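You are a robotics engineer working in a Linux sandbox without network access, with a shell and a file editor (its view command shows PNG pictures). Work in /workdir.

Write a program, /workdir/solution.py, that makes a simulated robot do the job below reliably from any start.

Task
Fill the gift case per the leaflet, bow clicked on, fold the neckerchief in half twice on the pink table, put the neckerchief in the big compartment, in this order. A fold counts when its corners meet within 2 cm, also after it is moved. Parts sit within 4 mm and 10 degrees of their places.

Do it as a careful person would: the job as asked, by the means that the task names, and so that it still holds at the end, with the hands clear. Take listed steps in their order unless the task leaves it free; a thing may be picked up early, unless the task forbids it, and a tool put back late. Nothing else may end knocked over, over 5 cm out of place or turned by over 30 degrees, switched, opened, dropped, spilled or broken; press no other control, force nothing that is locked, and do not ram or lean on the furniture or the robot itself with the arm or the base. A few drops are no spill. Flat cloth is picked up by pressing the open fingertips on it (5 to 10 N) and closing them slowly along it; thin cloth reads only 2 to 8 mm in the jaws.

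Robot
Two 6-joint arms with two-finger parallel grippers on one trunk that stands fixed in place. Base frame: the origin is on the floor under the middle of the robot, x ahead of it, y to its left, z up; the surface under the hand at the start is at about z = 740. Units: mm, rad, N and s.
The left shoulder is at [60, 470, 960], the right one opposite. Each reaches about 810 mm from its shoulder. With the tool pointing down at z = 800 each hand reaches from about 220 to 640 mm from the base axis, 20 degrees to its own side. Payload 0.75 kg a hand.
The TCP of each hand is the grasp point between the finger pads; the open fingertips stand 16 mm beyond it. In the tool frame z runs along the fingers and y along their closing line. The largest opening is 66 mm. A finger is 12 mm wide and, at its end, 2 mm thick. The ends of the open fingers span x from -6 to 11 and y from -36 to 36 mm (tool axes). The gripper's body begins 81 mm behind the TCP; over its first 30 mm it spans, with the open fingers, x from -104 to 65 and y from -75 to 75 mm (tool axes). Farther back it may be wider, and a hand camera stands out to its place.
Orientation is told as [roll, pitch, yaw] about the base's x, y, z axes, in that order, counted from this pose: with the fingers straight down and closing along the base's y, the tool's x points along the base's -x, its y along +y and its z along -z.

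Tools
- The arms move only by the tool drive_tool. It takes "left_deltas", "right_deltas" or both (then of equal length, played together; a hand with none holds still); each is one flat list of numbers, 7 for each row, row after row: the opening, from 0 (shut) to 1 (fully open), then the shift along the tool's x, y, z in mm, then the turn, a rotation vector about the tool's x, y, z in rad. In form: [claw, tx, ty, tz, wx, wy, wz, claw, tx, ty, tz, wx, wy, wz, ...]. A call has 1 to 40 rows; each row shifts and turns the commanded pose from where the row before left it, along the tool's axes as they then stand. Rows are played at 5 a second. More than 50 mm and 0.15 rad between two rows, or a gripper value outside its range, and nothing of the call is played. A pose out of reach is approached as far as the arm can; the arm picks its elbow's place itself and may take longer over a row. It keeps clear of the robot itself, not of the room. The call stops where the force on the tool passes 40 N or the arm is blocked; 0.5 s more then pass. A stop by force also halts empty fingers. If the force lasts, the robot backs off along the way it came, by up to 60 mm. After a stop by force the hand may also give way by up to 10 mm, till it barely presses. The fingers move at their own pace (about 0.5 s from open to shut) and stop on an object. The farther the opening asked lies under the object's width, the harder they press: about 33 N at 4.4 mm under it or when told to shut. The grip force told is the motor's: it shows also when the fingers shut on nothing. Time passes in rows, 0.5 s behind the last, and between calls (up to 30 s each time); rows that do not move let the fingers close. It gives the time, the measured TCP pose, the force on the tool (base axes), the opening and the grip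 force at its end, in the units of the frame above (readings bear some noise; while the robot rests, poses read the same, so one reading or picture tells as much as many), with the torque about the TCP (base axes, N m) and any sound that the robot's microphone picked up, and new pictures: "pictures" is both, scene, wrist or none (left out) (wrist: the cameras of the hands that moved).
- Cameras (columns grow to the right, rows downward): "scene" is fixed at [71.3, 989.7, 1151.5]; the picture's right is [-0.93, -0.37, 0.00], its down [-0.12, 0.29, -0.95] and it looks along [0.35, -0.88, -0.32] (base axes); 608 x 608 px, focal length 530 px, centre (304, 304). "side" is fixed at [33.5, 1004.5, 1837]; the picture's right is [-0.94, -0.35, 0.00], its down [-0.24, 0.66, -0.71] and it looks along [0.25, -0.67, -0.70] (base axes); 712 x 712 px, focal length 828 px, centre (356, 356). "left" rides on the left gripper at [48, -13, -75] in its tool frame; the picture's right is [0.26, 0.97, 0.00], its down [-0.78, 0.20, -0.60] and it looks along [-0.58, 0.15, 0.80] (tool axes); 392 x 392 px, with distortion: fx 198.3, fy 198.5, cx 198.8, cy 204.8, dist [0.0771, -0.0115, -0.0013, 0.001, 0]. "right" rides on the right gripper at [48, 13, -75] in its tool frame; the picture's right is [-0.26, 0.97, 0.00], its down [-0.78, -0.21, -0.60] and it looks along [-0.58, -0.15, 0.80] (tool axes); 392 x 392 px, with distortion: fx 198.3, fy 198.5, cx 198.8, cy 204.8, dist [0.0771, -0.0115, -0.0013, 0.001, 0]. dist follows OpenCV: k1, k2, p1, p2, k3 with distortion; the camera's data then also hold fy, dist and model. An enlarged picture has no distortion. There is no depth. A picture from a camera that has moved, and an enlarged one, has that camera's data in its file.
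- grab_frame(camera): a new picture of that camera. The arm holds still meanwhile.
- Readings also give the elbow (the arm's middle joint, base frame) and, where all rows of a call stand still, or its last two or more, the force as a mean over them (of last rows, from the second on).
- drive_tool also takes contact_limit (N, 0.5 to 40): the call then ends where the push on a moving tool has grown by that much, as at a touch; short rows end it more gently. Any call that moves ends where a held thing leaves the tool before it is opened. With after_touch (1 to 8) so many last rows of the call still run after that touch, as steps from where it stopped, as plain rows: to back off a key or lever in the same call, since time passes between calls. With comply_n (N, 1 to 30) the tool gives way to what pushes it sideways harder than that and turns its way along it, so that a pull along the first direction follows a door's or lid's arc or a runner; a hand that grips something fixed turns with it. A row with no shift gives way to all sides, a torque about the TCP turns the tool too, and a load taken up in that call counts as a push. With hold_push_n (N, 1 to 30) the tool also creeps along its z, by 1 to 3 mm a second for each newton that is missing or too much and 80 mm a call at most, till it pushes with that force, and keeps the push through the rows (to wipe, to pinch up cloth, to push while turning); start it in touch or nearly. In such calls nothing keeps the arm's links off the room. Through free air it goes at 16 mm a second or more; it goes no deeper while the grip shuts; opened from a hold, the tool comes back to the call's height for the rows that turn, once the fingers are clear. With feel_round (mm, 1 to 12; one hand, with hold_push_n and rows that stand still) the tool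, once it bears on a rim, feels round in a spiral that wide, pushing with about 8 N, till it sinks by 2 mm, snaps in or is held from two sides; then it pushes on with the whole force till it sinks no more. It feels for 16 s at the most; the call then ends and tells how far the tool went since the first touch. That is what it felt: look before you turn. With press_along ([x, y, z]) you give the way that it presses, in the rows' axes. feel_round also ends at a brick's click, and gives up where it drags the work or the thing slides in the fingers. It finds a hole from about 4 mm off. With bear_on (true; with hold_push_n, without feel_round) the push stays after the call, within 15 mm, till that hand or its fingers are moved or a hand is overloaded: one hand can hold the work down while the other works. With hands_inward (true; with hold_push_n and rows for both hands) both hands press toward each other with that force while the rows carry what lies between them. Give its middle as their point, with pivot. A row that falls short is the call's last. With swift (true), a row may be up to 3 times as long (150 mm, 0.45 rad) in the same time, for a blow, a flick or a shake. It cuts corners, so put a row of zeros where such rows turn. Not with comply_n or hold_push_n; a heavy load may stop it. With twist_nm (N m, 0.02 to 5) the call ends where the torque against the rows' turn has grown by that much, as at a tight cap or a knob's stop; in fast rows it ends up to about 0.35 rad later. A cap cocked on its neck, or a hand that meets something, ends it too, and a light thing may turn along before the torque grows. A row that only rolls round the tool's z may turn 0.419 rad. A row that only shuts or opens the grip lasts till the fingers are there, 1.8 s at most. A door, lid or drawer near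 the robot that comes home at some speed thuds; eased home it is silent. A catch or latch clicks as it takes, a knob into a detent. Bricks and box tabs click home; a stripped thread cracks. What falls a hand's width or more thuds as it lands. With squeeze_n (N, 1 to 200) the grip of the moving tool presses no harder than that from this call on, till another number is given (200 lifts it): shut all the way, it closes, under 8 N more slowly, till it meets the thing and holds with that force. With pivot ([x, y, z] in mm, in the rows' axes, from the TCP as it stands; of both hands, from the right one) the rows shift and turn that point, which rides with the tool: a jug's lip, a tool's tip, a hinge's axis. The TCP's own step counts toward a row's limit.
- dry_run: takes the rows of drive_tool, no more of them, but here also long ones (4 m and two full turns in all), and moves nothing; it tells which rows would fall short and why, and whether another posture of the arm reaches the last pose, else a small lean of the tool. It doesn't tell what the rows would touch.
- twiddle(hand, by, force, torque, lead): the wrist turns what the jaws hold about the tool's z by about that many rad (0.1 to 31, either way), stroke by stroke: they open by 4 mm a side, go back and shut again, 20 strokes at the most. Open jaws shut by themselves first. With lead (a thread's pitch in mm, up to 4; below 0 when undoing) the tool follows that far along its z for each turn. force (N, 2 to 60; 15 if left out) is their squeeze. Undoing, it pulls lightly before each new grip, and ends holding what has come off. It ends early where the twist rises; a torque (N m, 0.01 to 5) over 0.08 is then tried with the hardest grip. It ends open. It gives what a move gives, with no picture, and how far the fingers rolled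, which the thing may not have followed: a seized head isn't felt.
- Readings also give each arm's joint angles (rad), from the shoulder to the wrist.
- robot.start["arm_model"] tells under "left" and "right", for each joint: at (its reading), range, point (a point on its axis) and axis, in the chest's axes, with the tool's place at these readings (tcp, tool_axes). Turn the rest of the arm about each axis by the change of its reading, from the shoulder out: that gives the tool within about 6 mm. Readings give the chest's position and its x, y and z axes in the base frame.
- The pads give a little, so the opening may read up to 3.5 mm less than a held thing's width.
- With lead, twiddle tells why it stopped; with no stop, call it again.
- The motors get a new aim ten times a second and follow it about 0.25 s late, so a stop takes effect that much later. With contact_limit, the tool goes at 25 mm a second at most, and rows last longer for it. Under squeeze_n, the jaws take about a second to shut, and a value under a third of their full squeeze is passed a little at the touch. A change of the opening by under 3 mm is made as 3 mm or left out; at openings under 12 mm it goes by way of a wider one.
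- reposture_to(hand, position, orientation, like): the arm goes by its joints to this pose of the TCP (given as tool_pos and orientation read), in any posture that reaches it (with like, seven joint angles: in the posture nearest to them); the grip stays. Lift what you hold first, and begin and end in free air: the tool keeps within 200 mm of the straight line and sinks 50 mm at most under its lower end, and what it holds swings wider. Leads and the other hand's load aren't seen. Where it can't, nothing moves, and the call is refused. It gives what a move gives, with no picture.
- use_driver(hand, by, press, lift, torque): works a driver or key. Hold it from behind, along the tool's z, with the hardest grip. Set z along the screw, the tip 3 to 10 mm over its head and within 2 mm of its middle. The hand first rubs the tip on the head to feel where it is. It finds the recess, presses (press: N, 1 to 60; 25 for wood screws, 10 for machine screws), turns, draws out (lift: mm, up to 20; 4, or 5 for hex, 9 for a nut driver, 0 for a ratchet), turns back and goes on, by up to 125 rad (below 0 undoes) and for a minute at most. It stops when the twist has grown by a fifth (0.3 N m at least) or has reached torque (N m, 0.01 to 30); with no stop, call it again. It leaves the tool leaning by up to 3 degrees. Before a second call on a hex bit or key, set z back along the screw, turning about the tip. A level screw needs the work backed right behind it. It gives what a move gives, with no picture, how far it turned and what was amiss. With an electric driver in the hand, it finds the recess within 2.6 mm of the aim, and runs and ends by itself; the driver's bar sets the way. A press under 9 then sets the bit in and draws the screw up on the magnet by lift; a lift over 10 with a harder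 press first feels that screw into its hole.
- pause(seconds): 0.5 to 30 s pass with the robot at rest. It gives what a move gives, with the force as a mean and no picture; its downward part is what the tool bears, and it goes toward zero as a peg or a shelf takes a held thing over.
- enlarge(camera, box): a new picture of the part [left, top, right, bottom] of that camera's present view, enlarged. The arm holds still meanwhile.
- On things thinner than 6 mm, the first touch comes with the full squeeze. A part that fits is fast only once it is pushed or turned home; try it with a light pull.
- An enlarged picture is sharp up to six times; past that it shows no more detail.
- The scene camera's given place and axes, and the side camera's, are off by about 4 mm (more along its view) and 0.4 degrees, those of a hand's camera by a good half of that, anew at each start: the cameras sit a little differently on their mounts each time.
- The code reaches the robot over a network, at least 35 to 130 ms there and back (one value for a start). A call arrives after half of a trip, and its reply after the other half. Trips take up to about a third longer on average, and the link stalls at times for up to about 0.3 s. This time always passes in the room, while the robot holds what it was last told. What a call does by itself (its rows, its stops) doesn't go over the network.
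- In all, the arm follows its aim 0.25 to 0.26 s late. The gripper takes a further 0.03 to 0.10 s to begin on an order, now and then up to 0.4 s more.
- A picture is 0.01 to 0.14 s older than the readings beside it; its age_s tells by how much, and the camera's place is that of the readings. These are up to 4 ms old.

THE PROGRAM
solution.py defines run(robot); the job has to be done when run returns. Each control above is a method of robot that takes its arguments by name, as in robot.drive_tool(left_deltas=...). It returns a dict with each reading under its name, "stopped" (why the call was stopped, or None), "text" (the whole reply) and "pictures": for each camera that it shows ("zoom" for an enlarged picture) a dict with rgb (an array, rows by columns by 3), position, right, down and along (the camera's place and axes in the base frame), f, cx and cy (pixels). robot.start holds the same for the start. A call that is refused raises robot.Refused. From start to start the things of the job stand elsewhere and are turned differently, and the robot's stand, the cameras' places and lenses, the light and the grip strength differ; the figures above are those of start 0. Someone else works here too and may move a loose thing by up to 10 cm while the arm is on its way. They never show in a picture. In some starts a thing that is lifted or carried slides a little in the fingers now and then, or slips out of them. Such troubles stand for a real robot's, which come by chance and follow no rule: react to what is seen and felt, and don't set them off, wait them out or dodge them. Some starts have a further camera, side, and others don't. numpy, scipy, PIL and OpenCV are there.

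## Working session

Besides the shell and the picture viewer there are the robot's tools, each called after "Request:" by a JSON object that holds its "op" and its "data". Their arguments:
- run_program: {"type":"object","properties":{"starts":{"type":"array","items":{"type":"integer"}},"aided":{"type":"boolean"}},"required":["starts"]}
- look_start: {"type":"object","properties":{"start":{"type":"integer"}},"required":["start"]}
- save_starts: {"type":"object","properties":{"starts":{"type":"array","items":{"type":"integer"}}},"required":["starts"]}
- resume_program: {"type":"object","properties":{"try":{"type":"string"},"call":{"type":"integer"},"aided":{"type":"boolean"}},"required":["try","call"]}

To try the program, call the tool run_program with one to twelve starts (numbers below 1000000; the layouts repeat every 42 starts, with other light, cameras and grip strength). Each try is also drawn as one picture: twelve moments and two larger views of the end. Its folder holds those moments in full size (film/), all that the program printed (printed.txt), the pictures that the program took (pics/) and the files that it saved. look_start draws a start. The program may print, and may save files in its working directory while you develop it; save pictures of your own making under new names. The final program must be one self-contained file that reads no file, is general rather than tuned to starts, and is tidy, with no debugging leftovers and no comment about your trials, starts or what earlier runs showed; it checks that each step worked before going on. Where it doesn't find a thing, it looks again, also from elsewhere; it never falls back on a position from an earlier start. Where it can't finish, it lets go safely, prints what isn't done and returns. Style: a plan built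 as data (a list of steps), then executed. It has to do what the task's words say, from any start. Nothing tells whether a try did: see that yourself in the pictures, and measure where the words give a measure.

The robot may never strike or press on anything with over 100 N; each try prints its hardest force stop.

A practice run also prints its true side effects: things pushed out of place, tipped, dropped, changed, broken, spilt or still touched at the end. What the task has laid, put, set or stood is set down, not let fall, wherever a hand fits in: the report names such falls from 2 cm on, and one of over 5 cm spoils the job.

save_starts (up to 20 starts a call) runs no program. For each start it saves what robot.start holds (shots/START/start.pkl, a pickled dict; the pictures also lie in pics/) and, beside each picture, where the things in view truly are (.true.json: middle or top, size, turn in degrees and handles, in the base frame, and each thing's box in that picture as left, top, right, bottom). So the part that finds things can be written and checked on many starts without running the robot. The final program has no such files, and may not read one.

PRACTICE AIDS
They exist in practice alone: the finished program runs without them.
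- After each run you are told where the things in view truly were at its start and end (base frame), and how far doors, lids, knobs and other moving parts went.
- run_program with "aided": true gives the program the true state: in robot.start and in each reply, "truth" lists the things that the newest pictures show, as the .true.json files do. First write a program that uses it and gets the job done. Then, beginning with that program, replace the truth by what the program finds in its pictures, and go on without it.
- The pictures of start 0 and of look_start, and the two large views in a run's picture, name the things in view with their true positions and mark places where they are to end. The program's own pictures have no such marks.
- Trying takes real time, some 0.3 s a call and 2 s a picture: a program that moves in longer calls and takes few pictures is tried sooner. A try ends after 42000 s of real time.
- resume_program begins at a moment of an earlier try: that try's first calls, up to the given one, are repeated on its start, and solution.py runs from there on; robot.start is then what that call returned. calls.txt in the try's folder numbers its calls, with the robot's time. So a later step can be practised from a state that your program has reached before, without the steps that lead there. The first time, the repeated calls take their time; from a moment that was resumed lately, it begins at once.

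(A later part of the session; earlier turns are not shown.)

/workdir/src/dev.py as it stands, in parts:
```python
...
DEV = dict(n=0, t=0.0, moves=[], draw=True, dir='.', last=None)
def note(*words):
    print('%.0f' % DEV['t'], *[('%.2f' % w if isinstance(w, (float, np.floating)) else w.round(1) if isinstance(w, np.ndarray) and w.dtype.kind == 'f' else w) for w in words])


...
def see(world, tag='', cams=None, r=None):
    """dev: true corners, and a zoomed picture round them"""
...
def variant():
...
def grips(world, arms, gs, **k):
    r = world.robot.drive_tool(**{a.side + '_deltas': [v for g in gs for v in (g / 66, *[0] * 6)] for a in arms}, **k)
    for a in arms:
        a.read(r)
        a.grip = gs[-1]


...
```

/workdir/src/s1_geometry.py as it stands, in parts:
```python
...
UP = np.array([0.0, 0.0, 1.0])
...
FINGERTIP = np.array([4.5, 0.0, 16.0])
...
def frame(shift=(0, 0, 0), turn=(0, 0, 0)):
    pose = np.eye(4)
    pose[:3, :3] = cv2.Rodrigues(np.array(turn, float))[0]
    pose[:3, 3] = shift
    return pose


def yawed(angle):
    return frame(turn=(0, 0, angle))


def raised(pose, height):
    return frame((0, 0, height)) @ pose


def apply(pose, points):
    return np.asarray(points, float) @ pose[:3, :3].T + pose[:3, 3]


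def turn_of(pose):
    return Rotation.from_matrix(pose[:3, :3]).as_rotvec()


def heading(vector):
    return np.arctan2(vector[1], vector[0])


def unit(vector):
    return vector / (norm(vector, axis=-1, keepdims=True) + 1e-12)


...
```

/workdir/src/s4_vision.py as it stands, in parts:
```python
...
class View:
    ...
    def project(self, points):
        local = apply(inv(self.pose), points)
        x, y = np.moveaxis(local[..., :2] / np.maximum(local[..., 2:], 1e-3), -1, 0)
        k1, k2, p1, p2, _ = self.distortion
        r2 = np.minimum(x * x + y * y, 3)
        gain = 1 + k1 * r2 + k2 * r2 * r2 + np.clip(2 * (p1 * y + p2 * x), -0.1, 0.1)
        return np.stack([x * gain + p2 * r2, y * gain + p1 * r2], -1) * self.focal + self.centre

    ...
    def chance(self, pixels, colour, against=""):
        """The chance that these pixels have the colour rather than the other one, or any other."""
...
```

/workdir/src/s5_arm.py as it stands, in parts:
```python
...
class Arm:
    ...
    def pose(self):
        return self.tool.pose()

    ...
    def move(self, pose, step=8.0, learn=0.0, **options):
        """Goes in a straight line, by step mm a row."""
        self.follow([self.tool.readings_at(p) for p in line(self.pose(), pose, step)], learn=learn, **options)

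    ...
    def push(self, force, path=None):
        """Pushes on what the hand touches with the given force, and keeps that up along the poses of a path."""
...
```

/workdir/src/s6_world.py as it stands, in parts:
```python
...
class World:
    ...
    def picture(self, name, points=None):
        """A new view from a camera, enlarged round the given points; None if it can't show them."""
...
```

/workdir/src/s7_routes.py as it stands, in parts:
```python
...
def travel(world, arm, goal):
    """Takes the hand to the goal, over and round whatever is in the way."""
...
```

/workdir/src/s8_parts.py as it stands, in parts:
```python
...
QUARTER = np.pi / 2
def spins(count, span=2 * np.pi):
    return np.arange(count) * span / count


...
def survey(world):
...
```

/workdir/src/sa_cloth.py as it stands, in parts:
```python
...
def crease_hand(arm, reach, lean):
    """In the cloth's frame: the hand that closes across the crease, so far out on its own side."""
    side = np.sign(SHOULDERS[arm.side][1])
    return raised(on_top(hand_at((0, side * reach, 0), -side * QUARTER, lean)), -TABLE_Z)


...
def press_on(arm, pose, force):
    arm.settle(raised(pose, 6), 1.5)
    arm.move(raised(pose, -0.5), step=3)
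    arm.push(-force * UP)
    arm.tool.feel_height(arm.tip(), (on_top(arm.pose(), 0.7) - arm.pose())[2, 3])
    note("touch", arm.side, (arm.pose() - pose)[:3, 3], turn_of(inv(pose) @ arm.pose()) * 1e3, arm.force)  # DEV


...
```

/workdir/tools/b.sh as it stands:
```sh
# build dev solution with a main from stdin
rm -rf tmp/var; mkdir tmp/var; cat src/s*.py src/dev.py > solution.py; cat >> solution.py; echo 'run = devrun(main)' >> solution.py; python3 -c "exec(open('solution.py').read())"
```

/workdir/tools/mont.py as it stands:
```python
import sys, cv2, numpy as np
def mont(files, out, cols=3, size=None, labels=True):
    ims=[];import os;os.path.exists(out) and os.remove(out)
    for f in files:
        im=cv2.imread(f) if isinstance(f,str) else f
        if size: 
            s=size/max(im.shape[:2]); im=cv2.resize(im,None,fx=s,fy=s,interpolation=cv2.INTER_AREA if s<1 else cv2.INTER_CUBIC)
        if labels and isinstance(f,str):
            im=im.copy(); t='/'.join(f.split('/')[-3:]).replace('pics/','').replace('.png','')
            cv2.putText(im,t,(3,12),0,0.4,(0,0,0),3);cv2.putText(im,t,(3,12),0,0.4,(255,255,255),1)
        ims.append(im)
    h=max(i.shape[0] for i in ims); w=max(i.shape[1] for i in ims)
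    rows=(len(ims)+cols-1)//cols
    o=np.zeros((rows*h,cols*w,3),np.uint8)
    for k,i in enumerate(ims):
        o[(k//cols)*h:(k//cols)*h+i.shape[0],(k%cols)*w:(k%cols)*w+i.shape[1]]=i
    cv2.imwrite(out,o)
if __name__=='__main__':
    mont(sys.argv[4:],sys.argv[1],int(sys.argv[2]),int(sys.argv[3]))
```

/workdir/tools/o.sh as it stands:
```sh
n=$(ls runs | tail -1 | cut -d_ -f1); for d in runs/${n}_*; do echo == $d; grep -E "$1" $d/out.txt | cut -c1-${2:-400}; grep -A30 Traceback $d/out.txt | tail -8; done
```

```bash
cd /workdir && for d in runs/00[2-9]* runs/01[0-4]*; do if grep -q -i "corn\|cloth\|neck" $d/printed.txt 2>/dev/null || grep -q "pinch" $d/solution.py; then echo "== $d $(wc -l < $d/printed.txt)"; fi; done; cat exp/cl.py | head -70
```

```text
== runs/002_start0 43
== runs/008_start1 0
== runs/009_start1 0
== runs/010_start1 0
== runs/011_start1 18
== runs/012_start1 0
== runs/013_start1 0
== runs/014_start1 0
CAL={(1,'right'):([-0.25,1.24,-0.36,0.92,-0.12,0.87],[0,-0.04,-0.03,-0.38,-0.3,0],[0.56,-1.53,4.21]),(1,'left'):([1.6,0.45,-0.53,-4.95,0.3,1.26],[0,-0.03,0.01,-0.49,-0.08,0],[-0.53,4.1,1.12])}
def app(T,P): return np.asarray(P)@T[:3,:3].T+T[:3,3]
def grav(h,q):
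    C=chain(h,q);ms=[(0.8,app(C[1],[20,0,220])),(0.7,app(C[3],[0,0,170])),(0.9,app(C[5],[-10,0,-110]))];first=[1,3,5]
    return np.array([sum(np.cross(p-C[i][:3,3],[0,0,-9.81e-3*m])@(C[i][:3,:3]@AX[i]) for (m,p),f in zip(ms,first) if f>=i) for i in range(6)])
def tip(p,yaw=0,lean=0): return fr(p,(0,0,yaw))@fr(r=(0,-lean,0))@pose([0,0,0])@fr((-4.5,0,-16))
class B(A):
    def tocmd(s,T):
        o,c,b=CAL[(1,s.h)];q=ik(s.h,fr(-np.array(b))@T);return fk(s.h,q-np.radians(o)-np.radians(c)*grav(s.h,q))
    def true(s):
        o,c,b=CAL[(1,s.h)];q=ik(s.h,s.read());return fr(b)@fk(s.h,q+np.radians(o)+np.radians(c)*grav(s.h,q))
    def tipat(s): return app(s.true(),[4.5,0,16])
    def to(s,T,**k): return s.go(s.tocmd(T),**k)
    def path(s,Ts,step=15,**k):
        rows=[]
        for T in Ts: C=s.tocmd(T);rows+=s.rows(C,step);s.cmd=C
        for i in range(0,len(rows),280): s.last=s.r.drive_tool(**{s.h+'_deltas':rows[i:i+280]},**k)
        s.show('path')
    def pinch(s,p,yaw,lean=0,op=40,push=7):
        s.g=op/66;s.to(tip([*p,800],yaw,lean));s.sync(tip([*p,790],yaw,lean));s.to(tip([*p,741],yaw,lean),step=8)
        rows=[s.g,0,0,0,0,0,0]*5
        for g in np.linspace(s.g,0,10): rows+=[float(g),0,0,0,0,0,0]
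        s.g=0;s.last=s.r.drive_tool(**{s.h+'_deltas':rows},hold_push_n=push);s.show('pinch');print(s.tipat(),[l for l in s.last['text'].split('\n') if not l.startswith(('left_','right_','chest'))])
    def sync(s,T):
        C=s.tocmd(T);t=s.last['time_s'];s.last=s.r.reposture_to(hand=s.h,position=C[:3,3].tolist(),orientation=Rot.from_matrix(C[:3,:3]@R0).as_euler('xyz').tolist());s.cmd=C;s.show(' t sync %.1f'%t)
    def see(s,tag=''):
        r=s.r.grab_frame(camera='side');t=[t for t in r['truth'] if t['name']=='neckerchief'][0];print('SEE',tag,np.array(t['own_corners']).astype(int).tolist(),t.get('lies_open'),t['top_z'],s.last[s.h+'_opening'],{k:v for k,v in t.items() if k not in('name','centre','corners','own_corners','lies_open','top_z','box')});return np.array(t['own_corners'])
import contextlib
def run(robot):
  with contextlib.redirect_stdout(open('out.txt','w',buffering=1)):
    try: main(robot)
    finally: save()
def unit(v): return v/np.linalg.norm(v)
def hp(p,d,roll=0,lean=0,side=0,flip=None):
    """fingertip middle at p, closing along d; roll>0: the hand leans toward d. side: offset of p along d on the closing line"""
    yaw=np.arctan2(d[1],d[0])-np.pi/2;sg=1
    rad=np.arctan2(p[1]+470,p[0]-60)
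    if (np.cos(yaw-rad)<0 if flip is None else flip): yaw+=np.pi;sg=-1
    return fr(p,(0,0,yaw))@fr(r=(-sg*roll,0,0))@fr(r=(0,-lean,0))@pose([0,0,0])@fr((-4.5,-sg*side,-16))
def shot(R,p,r=90,cams=('scene',)):
    for cam in cams:
        c=R.r.start['pictures'][cam];W=c['rgb'].shape[0];d=np.array([*p[:2],760.])-c['position'];z=d@c['along']
        u=np.array([c['cx']+c['f']*d@c['right']/z,c['cy']+c['f']*d@c['down']/z]);h=r*c['f']/z;u=np.clip(u,h,W-h)
        R.zoom([int(u[0]-h),int(u[1]-h),int(u[0]-h)+int(2*h),int(u[1]-h)+int(2*h)],'z',cam)
def pinch2(R,outer,d,op,push=8,lean=0,flip=None,n=10):
    """outer finger at outer, inner finger op along d and kept still"""
    p=outer+d*op/2;R.g=op/66;R.to(hp([*p,800],d,0,lean,0,flip));R.sync(hp([*p,790],d,0,lean,0,flip));R.to(hp([*p,750],d,0,lean,0,flip),step=10)
    e=np.r_[p-R.tipat()[:2],0];T=fr(e)@hp([*p,741],d,0,lean,0,flip);R.to(T,step=5)
    sg=np.sign(T[:2,1]@d);rows=[R.g,0,0,0,0,0,0]*5
    for g in np.linspace(R.g,0,n+1)[1:]: rows+=[float(g),0,float(sg*op/2/n),0,0,0,0]
    R.g=0;R.last=R.r.drive_tool(right_deltas=rows+[0]*7,hold_push_n=push);R.cmd=R.cmd@fr((0,sg*op/2,0));R.show('pinch');print('  tip off',(R.tipat()[:2]-outer-d*op).round(1))
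```

```bash
cd /workdir && for d in runs/008* runs/009* runs/010* runs/01[1-4]*; do echo "== $d"; cat $d/out.txt $d/printed.txt 2>/dev/null | grep SEE | grep -i "pinch\|p[0-9]\| p " | sed 's/\[\[.*\]\]//' | cut -c1-80; sed -n '/^def main/,$p' $d/solution.py | grep -E "pinch|for " | cut -c1-170; done
```

```text
== runs/008_start1
SEE pinched  1.0 740.0 0.0 {}
    R.pinch(a+20*u,yaw,op=30);R.see('pinched')
    for t0 in np.arange(4)*np.pi/4:
        R.path([arc(t) for t in np.linspace(t0,t0+np.pi/4,5)[1:]]);R.see('arc')
== runs/009_start1
SEE pinched  0.92 750.0 1.8 {}
    R.pinch(a+40*u,yaw,op=66);R.see('pinched');R.zoom((100,60,300,260))
    for t0 in np.arange(4)*np.pi/4:
        R.path([arc(t) for t in np.linspace(t0,t0+np.pi/4,5)[1:]]);R.see('arc')
== runs/010_start1
    for k,op,ins in((2,50,15),(1,50,30),(0,40,25),(2,66,10),(1,40,8)):
        R.pinch(p,yaw,op=op);R.zoom((100,60,300,260))
== runs/011_start1
    for roll in (0.75,0.0):
    pinch2(R,c[2]+7*d,d,45);shot(R,c[2],70);R.see('pinched')
    for t0 in (0,.25,.5,.75):
        R.path([arc(t) for t in np.linspace(t0,t0+.25,5)[1:]]);R.see('arc');shot(R,(c[1]+c[2])/2,220)
== runs/012_start1
    pinch2(R,c[2]+7*d,d,45,flip=False);shot(R,c[2],70)
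    pinch2(R,c[3]+7*d,d,45,flip=True);shot(R,c[3],70)
== runs/013_start1
    for g0,g1 in ((60,60),(60,45),(45,28),(28,12),(12,0)):
        for g in np.linspace(g0,g1,4): rows+=[float(g/66),0,0,0,0,0,0]
== runs/014_start1
    for yaw in(0,1.57):
    for z in (744,740,736,732,728,724,720,716): R.to(tip([450,-520,z]),step=2,still=3,tag='press')
    for y in(130,135,140,145,150,155): L.to(tip([400,y,764]),step=2,still=3,tag='case')
    for x in(535,530,525,520,515): L.to(tip([x,202,747]),step=2,still=3,tag='rack')
```

```bash
cd /workdir && cat > tmp/main3.py <<'E'
def edge_profile(view, P):
    """outward distance of the cloth's edge from the fingertips' line, at table level, for several places across"""
    tip = apply(P, FINGERTIP) * (1, 1, 0) + 740 * UP; out = unit(P[:3, 0] * (1, 1, 0)); ac = P[:3, 1] * (1, 1, 0)
    s = np.arange(-25, 25, 0.5)
    pts = tip + s[None, :, None] * out + np.arange(-16, 17, 2)[:, None, None] * ac
    p = view.chance(view.project(pts), 'purple', 'table') > 0.5
    return np.array([s[np.flatnonzero(r)[-1]] if r.any() else -25 for r in p])

def main(robot):
    v = variant()
    world = World(robot); DEV['draw'] = False
    survey(world)
    R = world.arms['right']
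    cloth = next(n for n in world.things if n.name == 'neckerchief')
    cloth.anchor = cloth.anchor @ yawed(min(spins(4), key=lambda a: abs(turn_of(cloth.pose() @ yawed(a))[2])))
    def look(tag=None):
        view = world.picture('right'); t = [t for t in DEV['truth'] if t['name'] == 'neckerchief'][0]
        DEV['corners'] = np.array(t['own_corners'], float)
        if tag: cv2.imwrite(tag + '.jpg', np.clip(view.rgb[80:260, 100:300, ::-1], 0, 255))
        return view, int(t['top_z'] - 740)
    c = see(world); M = cloth.pose() @ inv(frame((*c.mean(0)[:2], 740), (0, 0, heading(c[2] - c[1] + c[3] - c[0]))))
    R.grip = 62; travel(world, R, raised(cloth.pose() @ crease_hand(R, 160, 0), 30))
    inset = (0, 9, 0, 9)[v]
    for x0 in (110, 45, -20, -85):
        for k in range(6):
            x = x0 + 3 * k; c = DEV['corners']
            if v != 2 or k == 0:
                P = M @ frame((*c[1][:2], 740), (0, 0, heading(c[0] - c[1]) - QUARTER)) @ frame((170 + x, 0, 0)) @ crease_hand(R, -inset, 0)
                R.grip = 40 if v == 2 else 62; R.move(raised(P, 12), step=20, learn=0.5)
                view, t0 = look(); e = np.percentile(edge_profile(view, R.pose()), 70)
                P = frame(P[:3, 0] * (e - inset + (R.pose() - P)[:3, 3] @ P[:3, 0])) @ P
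                press_on(R, P, 4)
            if v == 2: grips(world, [R], [50, 56, 62, 66] if k else [46, 52, 58, 62])
            grips(world, [R], [56, 50, 44])
            if v == 3: R.push(-4 * UP, [P @ frame(FINGERTIP) @ yawed(a) @ frame(-FINGERTIP) for a in (.1, .2, .3, .2, .1, 0, -.1, -.2, -.3, -.2, -.1, 0)])
            view, t1 = look('t%d_%d' % (110 - x0, k)); e = edge_profile(view, R.pose()) - inset
            up = e[5:12].max() < -3
            note('TEST', 'x', x, 'top', t0, t1, 'edge', e[::2].round().astype(int), 'UP' if up else '')
            grips(world, [R], [50, 56, 62])
            if v != 2 or up or k == 5: R.move(raised(R.pose(), 22), step=12)
            if up: break
E
sh tools/b.sh < tmp/main3.py
```

```text
(no output)
```

Request:
{"op": "run_program", "data": {"starts": [0,1,7,15], "aided": true}}

```text
start 0: the program ran to its end; ended at 358 s after 261 calls; force stops 0; side effects: none; picture: runs/029_start0/film.png
truly, at the start (base frame, mm): long divider middle [478.0, 289.0, 759.0], turned 167.0 degrees; short divider middle [285.0, 333.0, 765.0], turned -90.0 degrees; short divider middle [285.0, 297.0, 765.0], turned -90.0 degrees; short divider middle [285.0, 261.0, 765.0], turned -90.0 degrees; greeting card middle [285.0, 369.0, 767.0], turned 0.0 degrees; soap box middle [436.0, 408.0, 779.0], turned 125.0 degrees; rose water bottle middle [622.0, 142.0, 785.0], turned 11.0 degrees; amber oil bottle middle [340.0, 460.0, 785.0], turned 117.0 degrees; incense box middle [641.0, 432.0, 779.0], turned -112.0 degrees; red bow middle [688.0, 268.0, 752.0], turned 171.0 degrees; neckerchief middle [443.0, -317.0, 740.0], its own corners [[266.0, -155.0, 740.0], [281.0, -494.0, 740.0], [620.0, -479.0, 740.0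], [605.0, -140.0, 740.0]], 100% lying open; pink table top [580.0, -70.0, 740.0], turned -90.0 degrees; big compartment top [447.0, 45.0, 746.0], turned -90.0 degrees; gift case middle [415.0, 45.0, 765.0], turned -90.0 degrees
truly, at the end (base frame, mm): long divider middle [478.0, 289.0, 759.0], turned 167.0 degrees; short divider middle [285.0, 333.0, 765.0], turned -90.0 degrees; short divider middle [285.0, 297.0, 765.0], turned -90.0 degrees; short divider middle [285.0, 261.0, 765.0], turned -90.0 degrees; greeting card middle [285.0, 369.0, 767.0], turned 0.0 degrees; soap box middle [436.0, 408.0, 779.0], turned 125.0 degrees; rose water bottle middle [622.0, 142.0, 785.0], turned 11.0 degrees; amber oil bottle middle [340.0, 460.0, 785.0], turned 117.0 degrees; incense box middle [641.0, 432.0, 779.0], turned -112.0 degrees; red bow middle [688.0, 268.0, 752.0], turned 171.0 degrees; neckerchief middle [460.0, -384.0, 740.0], its own corners [[294.0, -224.0, 740.0], [361.0, -544.0, 740.0], [546.0, -539.0, 740.0], [632.0, -239.0, 740.0]], 79% lying open; pink table top [580.0, -70.0, 740.0], turned -90.0 degrees; big compartment top [447.0, 45.0, 746.0], turned -90.0 degrees; gift case middle [415.0, 45.0, 765.0], turned -90.0 degrees
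[ WARN:0@101.538] global loadsave.cpp:1063 imwrite_ Unsupported depth image for selected encoder is fallbacked to CV_8U.

start 1: the program ran to its end; ended at 394 s after 262 calls; force stops 0; side effects: none; picture: runs/029_start1/film.png
truly, at the start (base frame, mm): long divider middle [415.0, 202.0, 765.0], turned 0.0 degrees; short divider middle [285.0, 333.0, 765.0], turned -90.0 degrees; short divider middle [285.0, 297.0, 765.0], turned -90.0 degrees; short divider middle [285.0, 261.0, 765.0], turned -90.0 degrees; greeting card middle [285.0, 369.0, 767.0], turned 0.0 degrees; soap box middle [642.0, 387.0, 779.0], turned -51.0 degrees; rose water bottle middle [327.0, 462.0, 785.0], turned -22.0 degrees; amber oil bottle middle [364.0, 338.0, 785.0], turned 147.0 degrees; incense box middle [543.0, 365.0, 779.0], turned -153.0 degrees; red bow middle [650.0, 154.0, 752.0], turned 178.0 degrees; neckerchief middle [415.0, -256.0, 740.0], its own corners [[257.0, -75.0, 740.0], [234.0, -414.0, 740.0], [573.0, -437.0, 740.0], [596.0, -98.0, 740.0]], 100% lying open; pink table top [580.0, -70.0, 740.0], turned -90.0 degrees; big compartment top [447.0, 45.0, 746.0], turned -90.0 degrees; gift case middle [415.0, 45.0, 765.0], turned -90.0 degrees
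truly, at the end (base frame, mm): long divider middle [415.0, 202.0, 765.0], turned 0.0 degrees; short divider middle [285.0, 333.0, 765.0], turned -90.0 degrees; short divider middle [285.0, 297.0, 765.0], turned -90.0 degrees; short divider middle [285.0, 261.0, 765.0], turned -90.0 degrees; greeting card middle [285.0, 369.0, 767.0], turned 0.0 degrees; soap box middle [642.0, 387.0, 779.0], turned -51.0 degrees; rose water bottle middle [327.0, 462.0, 785.0], turned -22.0 degrees; amber oil bottle middle [364.0, 338.0, 785.0], turned 147.0 degrees; incense box middle [543.0, 365.0, 779.0], turned -153.0 degrees; red bow middle [650.0, 154.0, 752.0], turned 178.0 degrees; neckerchief middle [462.0, -411.0, 740.0], its own corners [[296.0, -254.0, 740.0], [383.0, -543.0, 740.0], [526.0, -548.0, 740.0], [634.0, -274.0, 740.0]], 72% lying open; pink table top [580.0, -70.0, 740.0], turned -90.0 degrees; big compartment top [447.0, 45.0, 746.0], turned -90.0 degrees; gift case middle [415.0, 45.0, 765.0], turned -90.0 degrees
[ WARN:0@111.739] global loadsave.cpp:1063 imwrite_ Unsupported depth image for selected encoder is fallbacked to CV_8U.

start 7: the program ran to its end; ended at 190 s after 122 calls; force stops 0; side effects: none; picture: runs/029_start7/film.png
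truly, at the start (base frame, mm): long divider middle [415.0, 202.0, 765.0], turned 0.0 degrees; short divider middle [285.0, 333.0, 765.0], turned -90.0 degrees; short divider middle [285.0, 297.0, 765.0], turned -90.0 degrees; short divider middle [285.0, 261.0, 765.0], turned -90.0 degrees; greeting card middle [285.0, 369.0, 767.0], turned 0.0 degrees; soap box middle [471.0, 279.0, 779.0], turned 174.0 degrees; rose water bottle middle [379.0, 380.0, 785.0], turned -135.0 degrees; amber oil bottle middle [669.0, 220.0, 785.0], turned -114.0 degrees; incense box middle [470.0, 474.0, 779.0], turned -65.0 degrees; red bow middle [510.0, 358.0, 752.0], turned -21.0 degrees; neckerchief middle [431.0, -298.0, 740.0], its own corners [[276.0, -114.0, 740.0], [247.0, -453.0, 740.0], [586.0, -482.0, 740.0], [615.0, -143.0, 740.0]], 100% lying open; pink table top [580.0, -70.0, 740.0], turned -90.0 degrees; big compartment top [447.0, 45.0, 746.0], turned -90.0 degrees; gift case middle [415.0, 45.0, 765.0], turned -90.0 degrees
truly, at the end (base frame, mm): long divider middle [415.0, 202.0, 765.0], turned 0.0 degrees; short divider middle [285.0, 333.0, 765.0], turned -90.0 degrees; short divider middle [285.0, 297.0, 765.0], turned -90.0 degrees; short divider middle [285.0, 261.0, 765.0], turned -90.0 degrees; greeting card middle [285.0, 369.0, 767.0], turned 0.0 degrees; soap box middle [471.0, 279.0, 779.0], turned 174.0 degrees; rose water bottle middle [379.0, 380.0, 785.0], turned -135.0 degrees; amber oil bottle middle [669.0, 220.0, 785.0], turned -114.0 degrees; incense box middle [470.0, 474.0, 779.0], turned -65.0 degrees; red bow middle [510.0, 358.0, 752.0], turned -21.0 degrees; neckerchief middle [410.0, -348.0, 741.0], its own corners [[263.0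, -162.0, 740.0], [254.0, -490.0, 740.0], [547.0, -513.0, 740.0], [600.0, -208.0, 740.0]], 91% lying open; pink table top [580.0, -70.0, 740.0], turned -90.0 degrees; big compartment top [447.0, 45.0, 746.0], turned -90.0 degrees; gift case middle [415.0, 45.0, 765.0], turned -90.0 degrees
[ WARN:0@105.263] global loadsave.cpp:1063 imwrite_ Unsupported depth image for selected encoder is fallbacked to CV_8U.

start 15: the program ran to its end; ended at 339 s after 258 calls; force stops 0; side effects: none; picture: runs/029_start15/film.png
truly, at the start (base frame, mm): long divider middle [415.0, 202.0, 765.0], turned 0.0 degrees; short divider middle [285.0, 333.0, 765.0], turned -90.0 degrees; short divider middle [285.0, 297.0, 765.0], turned -90.0 degrees; short divider middle [285.0, 261.0, 765.0], turned -90.0 degrees; greeting card middle [285.0, 369.0, 767.0], turned 0.0 degrees; soap box middle [363.0, 285.0, 779.0], turned -167.0 degrees; rose water bottle middle [553.0, 192.0, 785.0], turned -76.0 degrees; amber oil bottle middle [384.0, 429.0, 785.0], turned -11.0 degrees; incense box middle [482.0, 398.0, 779.0], turned 25.0 degrees; red bow middle [695.0, 371.0, 752.0], turned -23.0 degrees; neckerchief middle [421.0, -315.0, 740.0], its own corners [[247.0, -149.0, 740.0], [255.0, -489.0, 740.0], [595.0, -481.0, 740.0], [587.0, -141.0, 740.0]], 100% lying open; pink table top [580.0, -70.0, 740.0], turned -90.0 degrees; big compartment top [447.0, 45.0, 746.0], turned -90.0 degrees; gift case middle [415.0, 45.0, 765.0], turned -90.0 degrees
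truly, at the end (base frame, mm): long divider middle [415.0, 202.0, 765.0], turned 0.0 degrees; short divider middle [285.0, 333.0, 765.0], turned -90.0 degrees; short divider middle [285.0, 297.0, 765.0], turned -90.0 degrees; short divider middle [285.0, 261.0, 765.0], turned -90.0 degrees; greeting card middle [285.0, 369.0, 767.0], turned 0.0 degrees; soap box middle [363.0, 285.0, 779.0], turned -167.0 degrees; rose water bottle middle [553.0, 192.0, 785.0], turned -76.0 degrees; amber oil bottle middle [384.0, 429.0, 785.0], turned -11.0 degrees; incense box middle [482.0, 398.0, 779.0], turned 25.0 degrees; red bow middle [695.0, 371.0, 752.0], turned -23.0 degrees; neckerchief middle [436.0, -366.0, 741.0], its own corners [[258.0, -212.0, 740.0], [312.0, -542.0, 740.0], [573.0, -523.0, 740.0], [598.0, -198.0, 740.0]], 91% lying open; pink table top [580.0, -70.0, 740.0], turned -90.0 degrees; big compartment top [447.0, 45.0, 746.0], turned -90.0 degrees; gift case middle [415.0, 45.0, 765.0], turned -90.0 degrees
[ WARN:0@102.291] global loadsave.cpp:1063 imwrite_ Unsupported depth image for selected encoder is fallbacked to CV_8U.
```

```bash
cd /workdir && sh tools/o.sh 'VARI|TEST|STOP|real' 135 | tr -s ' '
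```

```text
== runs/029_start0
0 VARIANT 1
87 TEST x 110 top 0 0 edge [0 0 0 0 0 0 0 0 1] 
98 TEST x 113 top 0 0 edge [ 2 0 0 -2 -2 0 0 1 2] 
109 TEST x 116 top 0 0 edge [ 2 1 0 -2 0 0 2 1 2] 
120 TEST x 119 top 0 0 edge [ 0 -2 -2 -2 -2 -2 0 0 1] 
136 TEST x 122 top 0 0 edge [ 2 0 0 -2 -1 -1 0 0 2] 
148 TEST x 125 top 0 0 edge [3 2 2 1 1 1 1 2 4] 
159 TEST x 45 top 0 0 edge [-5 -2 -1 0 0 0 1 1 1] 
170 TEST x 48 top 0 0 edge [-6 -6 -7 -8 -2 0 0 0 0] 
182 TEST x 51 top 0 0 edge [-6 -6 -6 -2 0 1 2 2 2] 
193 TEST x 54 top 0 0 edge [-1 0 0 -2 -2 -4 3 4 4] 
206 TEST x 57 top 0 0 edge [ 0 -1 -2 -4 -4 -2 2 4 4] 
216 TEST x 60 top 0 0 edge [-2 -2 -2 -2 -4 -6 -6 -5 0] 
227 TEST x -20 top 0 0 edge [-2 -2 -2 -1 0 0 0 0 1] 
239 TEST x -17 top 0 0 edge [-3 -2 -2 -2 -1 0 0 0 0] 
249 TEST x -14 top 0 0 edge [-1 -2 0 0 1 1 1 2 2] 
260 TEST x -11 top 0 0 edge [ 0 0 0 -2 0 1 2 2 2] 
272 TEST x -8 top 0 0 edge [ 3 3 2 2 0 -1 1 2 3] 
284 TEST x -5 top 0 0 edge [-1 4 4 4 2 2 0 -2 -2] 
294 TEST x -85 top 0 0 edge [-2 -1 0 0 0 1 2 2 2] 
305 TEST x -82 top 0 0 edge [-6 -6 0 0 1 1 1 2 2] 
315 TEST x -79 top 0 0 edge [-6 -8 -2 0 0 0 0 1 2] 
325 TEST x -76 top 0 0 edge [-4 -4 -6 -4 0 0 0 0 0] 
337 TEST x -73 top 0 0 edge [ 2 1 0 0 -1 0 3 3 3] 
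348 TEST x -70 top 0 0 edge [ 8 6 4 2 -2 2 1 -2 -2] 
real 622.3458173274994 cpu 31.564788083
== runs/029_start1
0 VARIANT 3
90 TEST x 110 top 0 0 edge [6 6 5 4 5 4 4 3 2] 
104 TEST x 113 top 0 0 edge [ -6 12 11 -1 2 -10 0 4 2] 
117 TEST x 116 top 0 0 edge [-24 -20 -12 -6 7 8 6 -12 0] 
131 TEST x 119 top 0 0 edge [-34 -26 -20 -16 -10 -2 10 7 2] 
144 TEST x 122 top 0 0 edge [-34 -32 -26 -18 -11 -4 4 10 16] 
158 TEST x 125 top 0 0 edge [-34 -34 -34 -34 -26 -23 -16 -6 6] UP
175 TEST x 45 top 0 0 edge [1 1 4 2 2 2 3 4 6] 
189 TEST x 48 top 0 0 edge [ 4 2 2 2 0 -1 -2 0 0] 
203 TEST x 51 top 0 1 edge [ -8 2 6 0 -1 -10 -14 -16 -16] 
217 TEST x 54 top 1 0 edge [ -4 4 7 -6 -8 -9 -13 -14 -11] UP
232 TEST x -20 top 1 0 edge [1 4 6 5 6 6 4 6 6] 
245 TEST x -17 top 0 0 edge [-1 -2 -2 -2 -2 0 0 2 2] 
259 TEST x -14 top 0 0 edge [ 6 4 0 0 -1 -2 -4 -2 -1] 
276 TEST x -11 top 0 0 edge [12 10 6 5 2 0 -4 -3 -1] 
290 TEST x -8 top 0 3 edge [ -2 4 8 12 14 4 -2 -8 -12] 
302 TEST x -5 top 1 1 edge [ 2 0 -4 -4 -6 -9 -14 -14 -12] UP
322 TEST x -85 top 1 1 edge [5 2 2 1 3 4 6 8 9] 
336 TEST x -82 top 1 1 edge [ 2 2 1 -1 -2 -4 -2 -2 0] 
350 TEST x -79 top 1 1 edge [ 6 4 4 -4 -2 -4 -6 -11 -10] 
363 TEST x -76 top 1 1 edge [ 13 12 10 8 6 2 -3 -7 -12] 
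378 TEST x -73 top 1 0 edge [ 9 7 3 2 0 -1 -3 -6 -7] 
391 TEST x -70 top 0 0 edge [ 5 3 0 -1 -2 -4 -4 -6 -10] 
real 773.7852091789246 cpu 31.424773906
== runs/029_start15
0 VARIANT 0
88 TEST x 110 top 0 0 edge [-2 0 0 0 0 -1 0 0 0] 
100 TEST x 113 top 0 0 edge [-2 -2 -1 -1 -2 -1 0 0 0] 
111 TEST x 116 top 0 0 edge [-2 -2 -1 0 0 0 -1 0 0] 
122 TEST x 119 top 0 0 edge [-4 -2 -1 -2 -1 0 1 0 1] 
132 TEST x 122 top 0 0 edge [-2 -9 -2 -1 -1 0 0 0 0] 
141 TEST x 125 top 0 0 edge [ -6 -10 -7 -2 0 0 0 1 1] 
152 TEST x 45 top 0 0 edge [-4 -4 -3 0 0 0 0 0 0] 
163 TEST x 48 top 0 0 edge [-3 -2 -2 -1 0 2 2 2 2] 
174 TEST x 51 top 0 0 edge [-2 0 0 0 0 2 2 3 4] 
185 TEST x 54 top 0 0 edge [-2 -2 -1 0 0 0 1 2 2] 
196 TEST x 57 top 0 0 edge [1 0 0 0 0 0 1 2 2] 
205 TEST x 60 top 0 0 edge [-1 -2 -2 -2 -2 -1 0 0 2] 
216 TEST x -20 top 0 0 edge [-2 -2 -3 -2 2 2 2 2 1] 
228 TEST x -17 top 11 16 edge [ 1 -10 -7 -4 0 1 4 4 6] 
239 TEST x -14 top 10 14 edge [ 2 0 -2 -4 -4 -2 0 2 3] 
249 TEST x -11 top 10 14 edge [ 2 2 0 -2 -6 -6 -6 -2 0] 
258 TEST x -8 top 10 13 edge [ 0 0 0 -2 -6 -6 -6 -4 -2] 
270 TEST x -5 top 10 19 edge [ 2 0 0 0 0 -2 -8 -7 -2] 
280 TEST x -85 top 13 14 edge [-6 -3 0 3 4 5 5 5 5] 
290 TEST x -82 top 11 16 edge [ 0 -2 -14 0 2 4 4 4 4] 
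300 TEST x -79 top 13 14 edge [ 0 0 0 -2 -4 -4 2 2 3] 
312 TEST x -76 top 14 15 edge [2 2 2 2 0 0 3 4 4] 
323 TEST x -73 top 16 14 edge [0 2 2 2 2 0 0 0 2] 
334 TEST x -70 top 15 14 edge [ 0 0 2 2 2 2 0 -2 -4] 
real 570.8709416389465 cpu 31.043736514
== runs/029_start7
0 VARIANT 2
83 TEST x 110 top 0 0 edge [-2 -1 -2 -2 -2 -2 -2 -2 -2] 
83 TEST x 113 top 0 15 edge [ -4 -8 -14 -12 -7 -4 -4 -3 -3] UP
103 TEST x 45 top 10 10 edge [-8 -5 -4 -1 -1 0 1 2 2] 
103 TEST x 48 top 10 9 edge [-8 -4 -4 -1 -2 0 2 2 2] 
103 TEST x 51 top 10 9 edge [-9 -5 -4 -2 -2 0 1 2 2] 
103 TEST x 54 top 10 9 edge [-8 -5 -4 -1 -1 0 1 2 2] 
103 TEST x 57 top 10 9 edge [-8 -5 -4 -1 -1 0 1 2 2] 
103 TEST x 60 top 10 9 edge [-8 -5 -4 -1 -2 0 1 2 2] 
139 TEST x -20 top 10 9 edge [ 0 -1 -1 0 0 0 0 0 0] 
139 TEST x -17 top 10 9 edge [0 0 0 0 0 0 0 0 0] 
139 TEST x -14 top 10 10 edge [-1 -1 0 -1 0 0 0 0 0] 
139 TEST x -11 top 10 9 edge [-1 -1 -1 -1 0 0 0 0 0] 
139 TEST x -8 top 10 10 edge [-1 -1 -1 -1 0 0 0 0 0] 
139 TEST x -5 top 10 9 edge [-2 -1 -1 -1 0 0 0 0 0] 
176 TEST x -85 top 9 11 edge [ 1 0 -1 -3 -6 -9 -15 -11 -12] 
176 TEST x -82 top 9 17 edge [ -2 -4 -4 -6 -10 -11 -14 -16 -6] UP
real 310.68887519836426 cpu 28.259053469
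```

```bash
cd /workdir && for d in runs/010* runs/011* runs/012* runs/013*; do echo "== $d"; sed -n '/^def main/,$p' $d/solution.py | cut -c1-220; cat $d/out.txt | grep SEE | sed 's/, 74[01]\]/]/g' | cut -c1-110 | head -12; done
```

```text
== runs/010_start1
def main(robot):
    L=B(robot,'left');R=B(robot,'right')
    def unit(v): return v/np.linalg.norm(v)
    c=R.see()[:,:2]
    R.to(tip([400,-400,900]))
    for k,op,ins in((2,50,15),(1,50,30),(0,40,25),(2,66,10),(1,40,8)):
        d=unit(c.mean(0)-c[k]);yaw=(np.arctan2(d[1],d[0])-0.3)%np.pi-np.pi/2+0.3
        p=c[k]+ins*d
        R.to(tip([*p,850],yaw))
        R.pinch(p,yaw,op=op);R.zoom((100,60,300,260))
        R.to(tip([*(p+10*d),780],yaw),step=8);R.zoom((100,60,300,260));R.see('lift')
        R.to(tip([*p,745],yaw),step=8)
        R.g=0.3;R.go(R.cmd,still=3);R.go(fr((0,0,60))@R.cmd,step=10);R.zoom((100,30,300,230));c=R.see('end')[:,:2]
SEE  [[257, -75], [234, -414], [573, -437], [596, -98]] 1.0 740.0 66.0 {}
SEE lift [[280, -104], [259, -444], [562, -425], [619, -127]] 1.0 744.0 0.0 {}
SEE end [[287, -110], [264, -450], [569, -434], [626, -135]] 1.0 744.0 20.0 {}
SEE lift [[260, -132], [279, -425, 772], [536, -459], [598, -161]] 0.96 797.0 1.6 {}
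SEE end [[260, -131], [277, -432], [537, -459], [599, -161]] 0.97 766.0 19.5 {}
SEE lift [[273, -146], [262, -415], [523, -439], [580, -140]] 0.95 765.0 0.0 {}
SEE end [[273, -146], [261, -415], [523, -439], [580, -140]] 0.95 765.0 20.0 {}
SEE lift [[296, -169], [278, -437], [506, -421, 765], [603, -170]] 0.89 778.0 1.8 {}
SEE end [[291, -164], [275, -432, 742], [504, -418, 744], [598, -164]] 0.89 769.0 19.8 {}
SEE lift [[274, -176], [281, -420, 773], [483, -434, 744], [580, -180]] 0.86 806.0 1.8 {}
SEE end [[273, -177, 742], [267, -436], [485, -434, 744], [580, -180]] 0.88 773.0 19.8 {}
== runs/011_start1
def main(robot):
    L=B(robot,'left');R=B(robot,'right')
    c=R.see()[:,:2]
    R.to(tip([400,-400,900]))
    for roll in (0.75,0.0):
        d=unit(c.mean(0)-c[2]);R.g=0.6
        f=lambda s,z:hp([*(c[2]+s*d),z],d,-roll,0,-20)
        R.to(f(-15,800));R.sync(f(-15,790));R.to(f(-15,735),step=6,tag='down');R.to(f(25,735),step=5,tag='slid');shot(R,c[2],70);R.zoom((60,60,300,300))
        R.to(f(25,760),step=6);shot(R,c[2],70);R.to(f(25,820));c=R.see('scoop')[:,:2]
    d=unit(c.mean(0)-c[2])
    pinch2(R,c[2]+7*d,d,45);shot(R,c[2],70);R.see('pinched')
    p0=c[2]+52*d;p1=c[1]+35*unit(c.mean(0)-c[1])
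    d1=unit(c[1]-c.mean(0));a0=np.arctan2(d[1],d[0]);a1=a0+np.pi/2
    def arc(t):
        a=a0+(a1-a0)*t*0.5;return hp([*(p0+(p1-p0)*(1-np.cos(t*np.pi))/2),752+100*np.sin(t*np.pi)],[np.cos(a),np.sin(a)],0,flip=False)
    for t0 in (0,.25,.5,.75):
        R.path([arc(t) for t in np.linspace(t0,t0+.25,5)[1:]]);R.see('arc');shot(R,(c[1]+c[2])/2,220)
    R.g=0.3;R.go(R.cmd,still=3);R.go(fr((0,0,100))@R.cmd,step=10);R.see('end');shot(R,c[1],120);shot(R,c.mean(0),260,('side',))
SEE  [[257, -75], [234, -414], [573, -437], [596, -98]] 1.0 740.0 66.0 {}
== runs/012_start1
def main(robot):
    L=B(robot,'left');R=B(robot,'right')
    c=R.see()[:,:2];m=c.mean(0)
    R.to(tip([400,-400,900]))
    d=unit(m-c[2])
    pinch2(R,c[2]+7*d,d,45,flip=False);shot(R,c[2],70)
    carry(R,c[2]+52*d,c[1]+35*unit(m-c[1]),d,np.pi/2,flip=False)
    R.to(tip([400,-300,900]))
    c=R.see()[:,:2]
    d=unit(unit(c[0]-c[3])+unit(c[2]-c[3]))
    pinch2(R,c[3]+7*d,d,45,flip=True);shot(R,c[3],70)
    carry(R,c[3]+52*d,c[0]+35*unit(m-c[0]),d,-np.pi/2,flip=True)
    R.to(tip([400,-600,1000]));R.see()
SEE  [[257, -75], [234, -414], [573, -437], [596, -98]] 1.0 740.0 66.0 {}
SEE arc [[303, -82], [182, -400, 739], [403, -392, 839], [609, -210, 761]] 0.78 860.0 1.8 {}
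SEE arc [[321, -85], [174, -359, 669], [261, -388, 746], [460, -199, 755]] 0.6 773.0 1.8 {}
SEE end [[321, -85], [174, -359, 669], [260, -390, 754], [460, -199, 754]] 0.6 770.0 26.8 {}
SEE  [[321, -85], [174, -359, 669], [260, -390, 754], [460, -199, 754]] 0.6 770.0 26.8 {}
SEE arc [[327, -45, 787], [168, -311, 684], [260, -344, 753], [369, -166, 831]] 0.46 858.0 1.8 {}
SEE arc [[327, -45, 787], [168, -311, 684], [260, -344, 753], [369, -166, 831]] 0.46 858.0 1.8 {}
SEE end [[327, -62, 777], [167, -314, 684], [263, -345, 753], [423, -145, 753]] 0.57 777.0 26.0 {}
SEE  [[327, -62, 777], [167, -314, 684], [263, -345, 753], [423, -145, 753]] 0.57 777.0 26.0 {}
== runs/013_start1
def main(robot):
    L=B(robot,'left');R=B(robot,'right')
    c=R.see()[:,:2];m=c.mean(0)
    R.to(tip([400,-400,900]))
    d=unit(c[1]-c[2]);n=unit(c[3]-c[2]);op=60;p=c[2]+6*n+d*(4+op/2)
    R.g=op/66;R.to(hp([*p,800],d,flip=False));R.to(hp([*p,750],d,flip=False),step=10)
    e=np.r_[p-R.tipat()[:2],0];R.to(fr(e)@hp([*p,741],d,flip=False),step=5)
    def look(): shot(R,R.tipat(),55);R.zoom((90,110,310,330));print(R.tipat().round(1));R.see()
    for g0,g1 in ((60,60),(60,45),(45,28),(28,12),(12,0)):
        rows=[]
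        for g in np.linspace(g0,g1,4): rows+=[float(g/66),0,0,0,0,0,0]
        R.last=robot.drive_tool(right_deltas=rows,hold_push_n=7,bear_on=True);txt(R);look()
    R.g=0;R.go(fr((0,0,25))@R.cmd,step=8);look()
    R.go(fr((0,0,25))@R.cmd,step=8);look()
    R.go(fr((0,0,-35))@R.cmd,step=8)
    R.g=0.3;R.go(R.cmd,still=3);look();R.go(fr((0,0,60))@R.cmd,step=10);look()
SEE  [[257, -75], [234, -414], [573, -437], [596, -98]] 1.0 740.0 66.0 {}
SEE  [[257, -75], [234, -415], [574, -437], [596, -98]] 1.0 740.0 60.6 {}
SEE  [[256, -81], [242, -421], [581, -436], [596, -96]] 1.0 740.0 45.5 {}
SEE  [[256, -88], [250, -428], [590, -435], [596, -95]] 1.0 740.0 28.6 {}
SEE  [[257, -97], [260, -437], [597, -435], [597, -95]] 1.0 740.0 11.7 {}
SEE  [[257, -104], [267, -444], [597, -436], [597, -96]] 1.0 740.0 0.0 {}
SEE  [[258, -102], [263, -442], [595, -437], [598, -97]] 1.0 740.0 0.0 {}
SEE  [[258, -102], [263, -442], [595, -437], [598, -97]] 1.0 740.0 0.0 {}
SEE  [[258, -102], [263, -442], [595, -437], [598, -97]] 1.0 740.0 20.0 {}
SEE  [[258, -102], [263, -442], [595, -437], [598, -97]] 1.0 740.0 20.0 {}
```

```bash
cd /workdir && cat runs/011_start1/out.txt | cut -c1-200 | tail -12; tail -3 runs/011_start1/printed.txt | cut -c1-200; ls runs/011_start1/pics runs/013_start1/pics | grep png | tr '\n' ' '; python3 tools/mont.py tmp/m.png 4 400 runs/029_start15/t0_[035].jpg runs/029_start15/t130_[01].jpg runs/029_start7/t0_[01].jpg runs/029_start1/t0_2.jpg
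```

```text
SEE  [[257, -75, 740], [234, -414, 740], [573, -437, 740], [596, -98, 740]] 1.0 740.0 66.0 {}
 t 3.2 cmd [ 401.8 -400.2  916. ] err [-0.6  2.5 -3.6] [ 0.58  0.87 -0.23] F [4.2, 0.6, -0.2] [-0.04, 0.09, 0.0] op 66.0 None
    o,c,b=CAL[(1,s.h)];q=ik(s.h,fr(-np.array(b))@T);return fk(s.h,q-np.radians(o)-np.radians(c)*grav(s.h,q))
                                                                  ~^~~~~~~~~~~~~~
TypeError: unsupported operand type(s) for -: 'NoneType' and 'float'
000_left.png 000_right.png 000_scene.png 000_side.png 001_side.png 000_left.png 000_right.png 000_scene.png 000_side.png 001_side.png 008_zoom.png 009_zoom.png 010_side.png 013_zoom.png 014_zoom.png 015_side.png 017_zoom.png 018_zoom.png 019_side.png 021_zoom.png 022_zoom.png 023_side.png 026_zoom.png 027_zoom.png 028_side.png 030_zoom.png 031_zoom.png 032_side.png 034_zoom.png 035_zoom.png 036_side.png 040_zoom.png 041_zoom.png 042_side.png 044_zoom.png 045_zoom.png 046_side.png 
```

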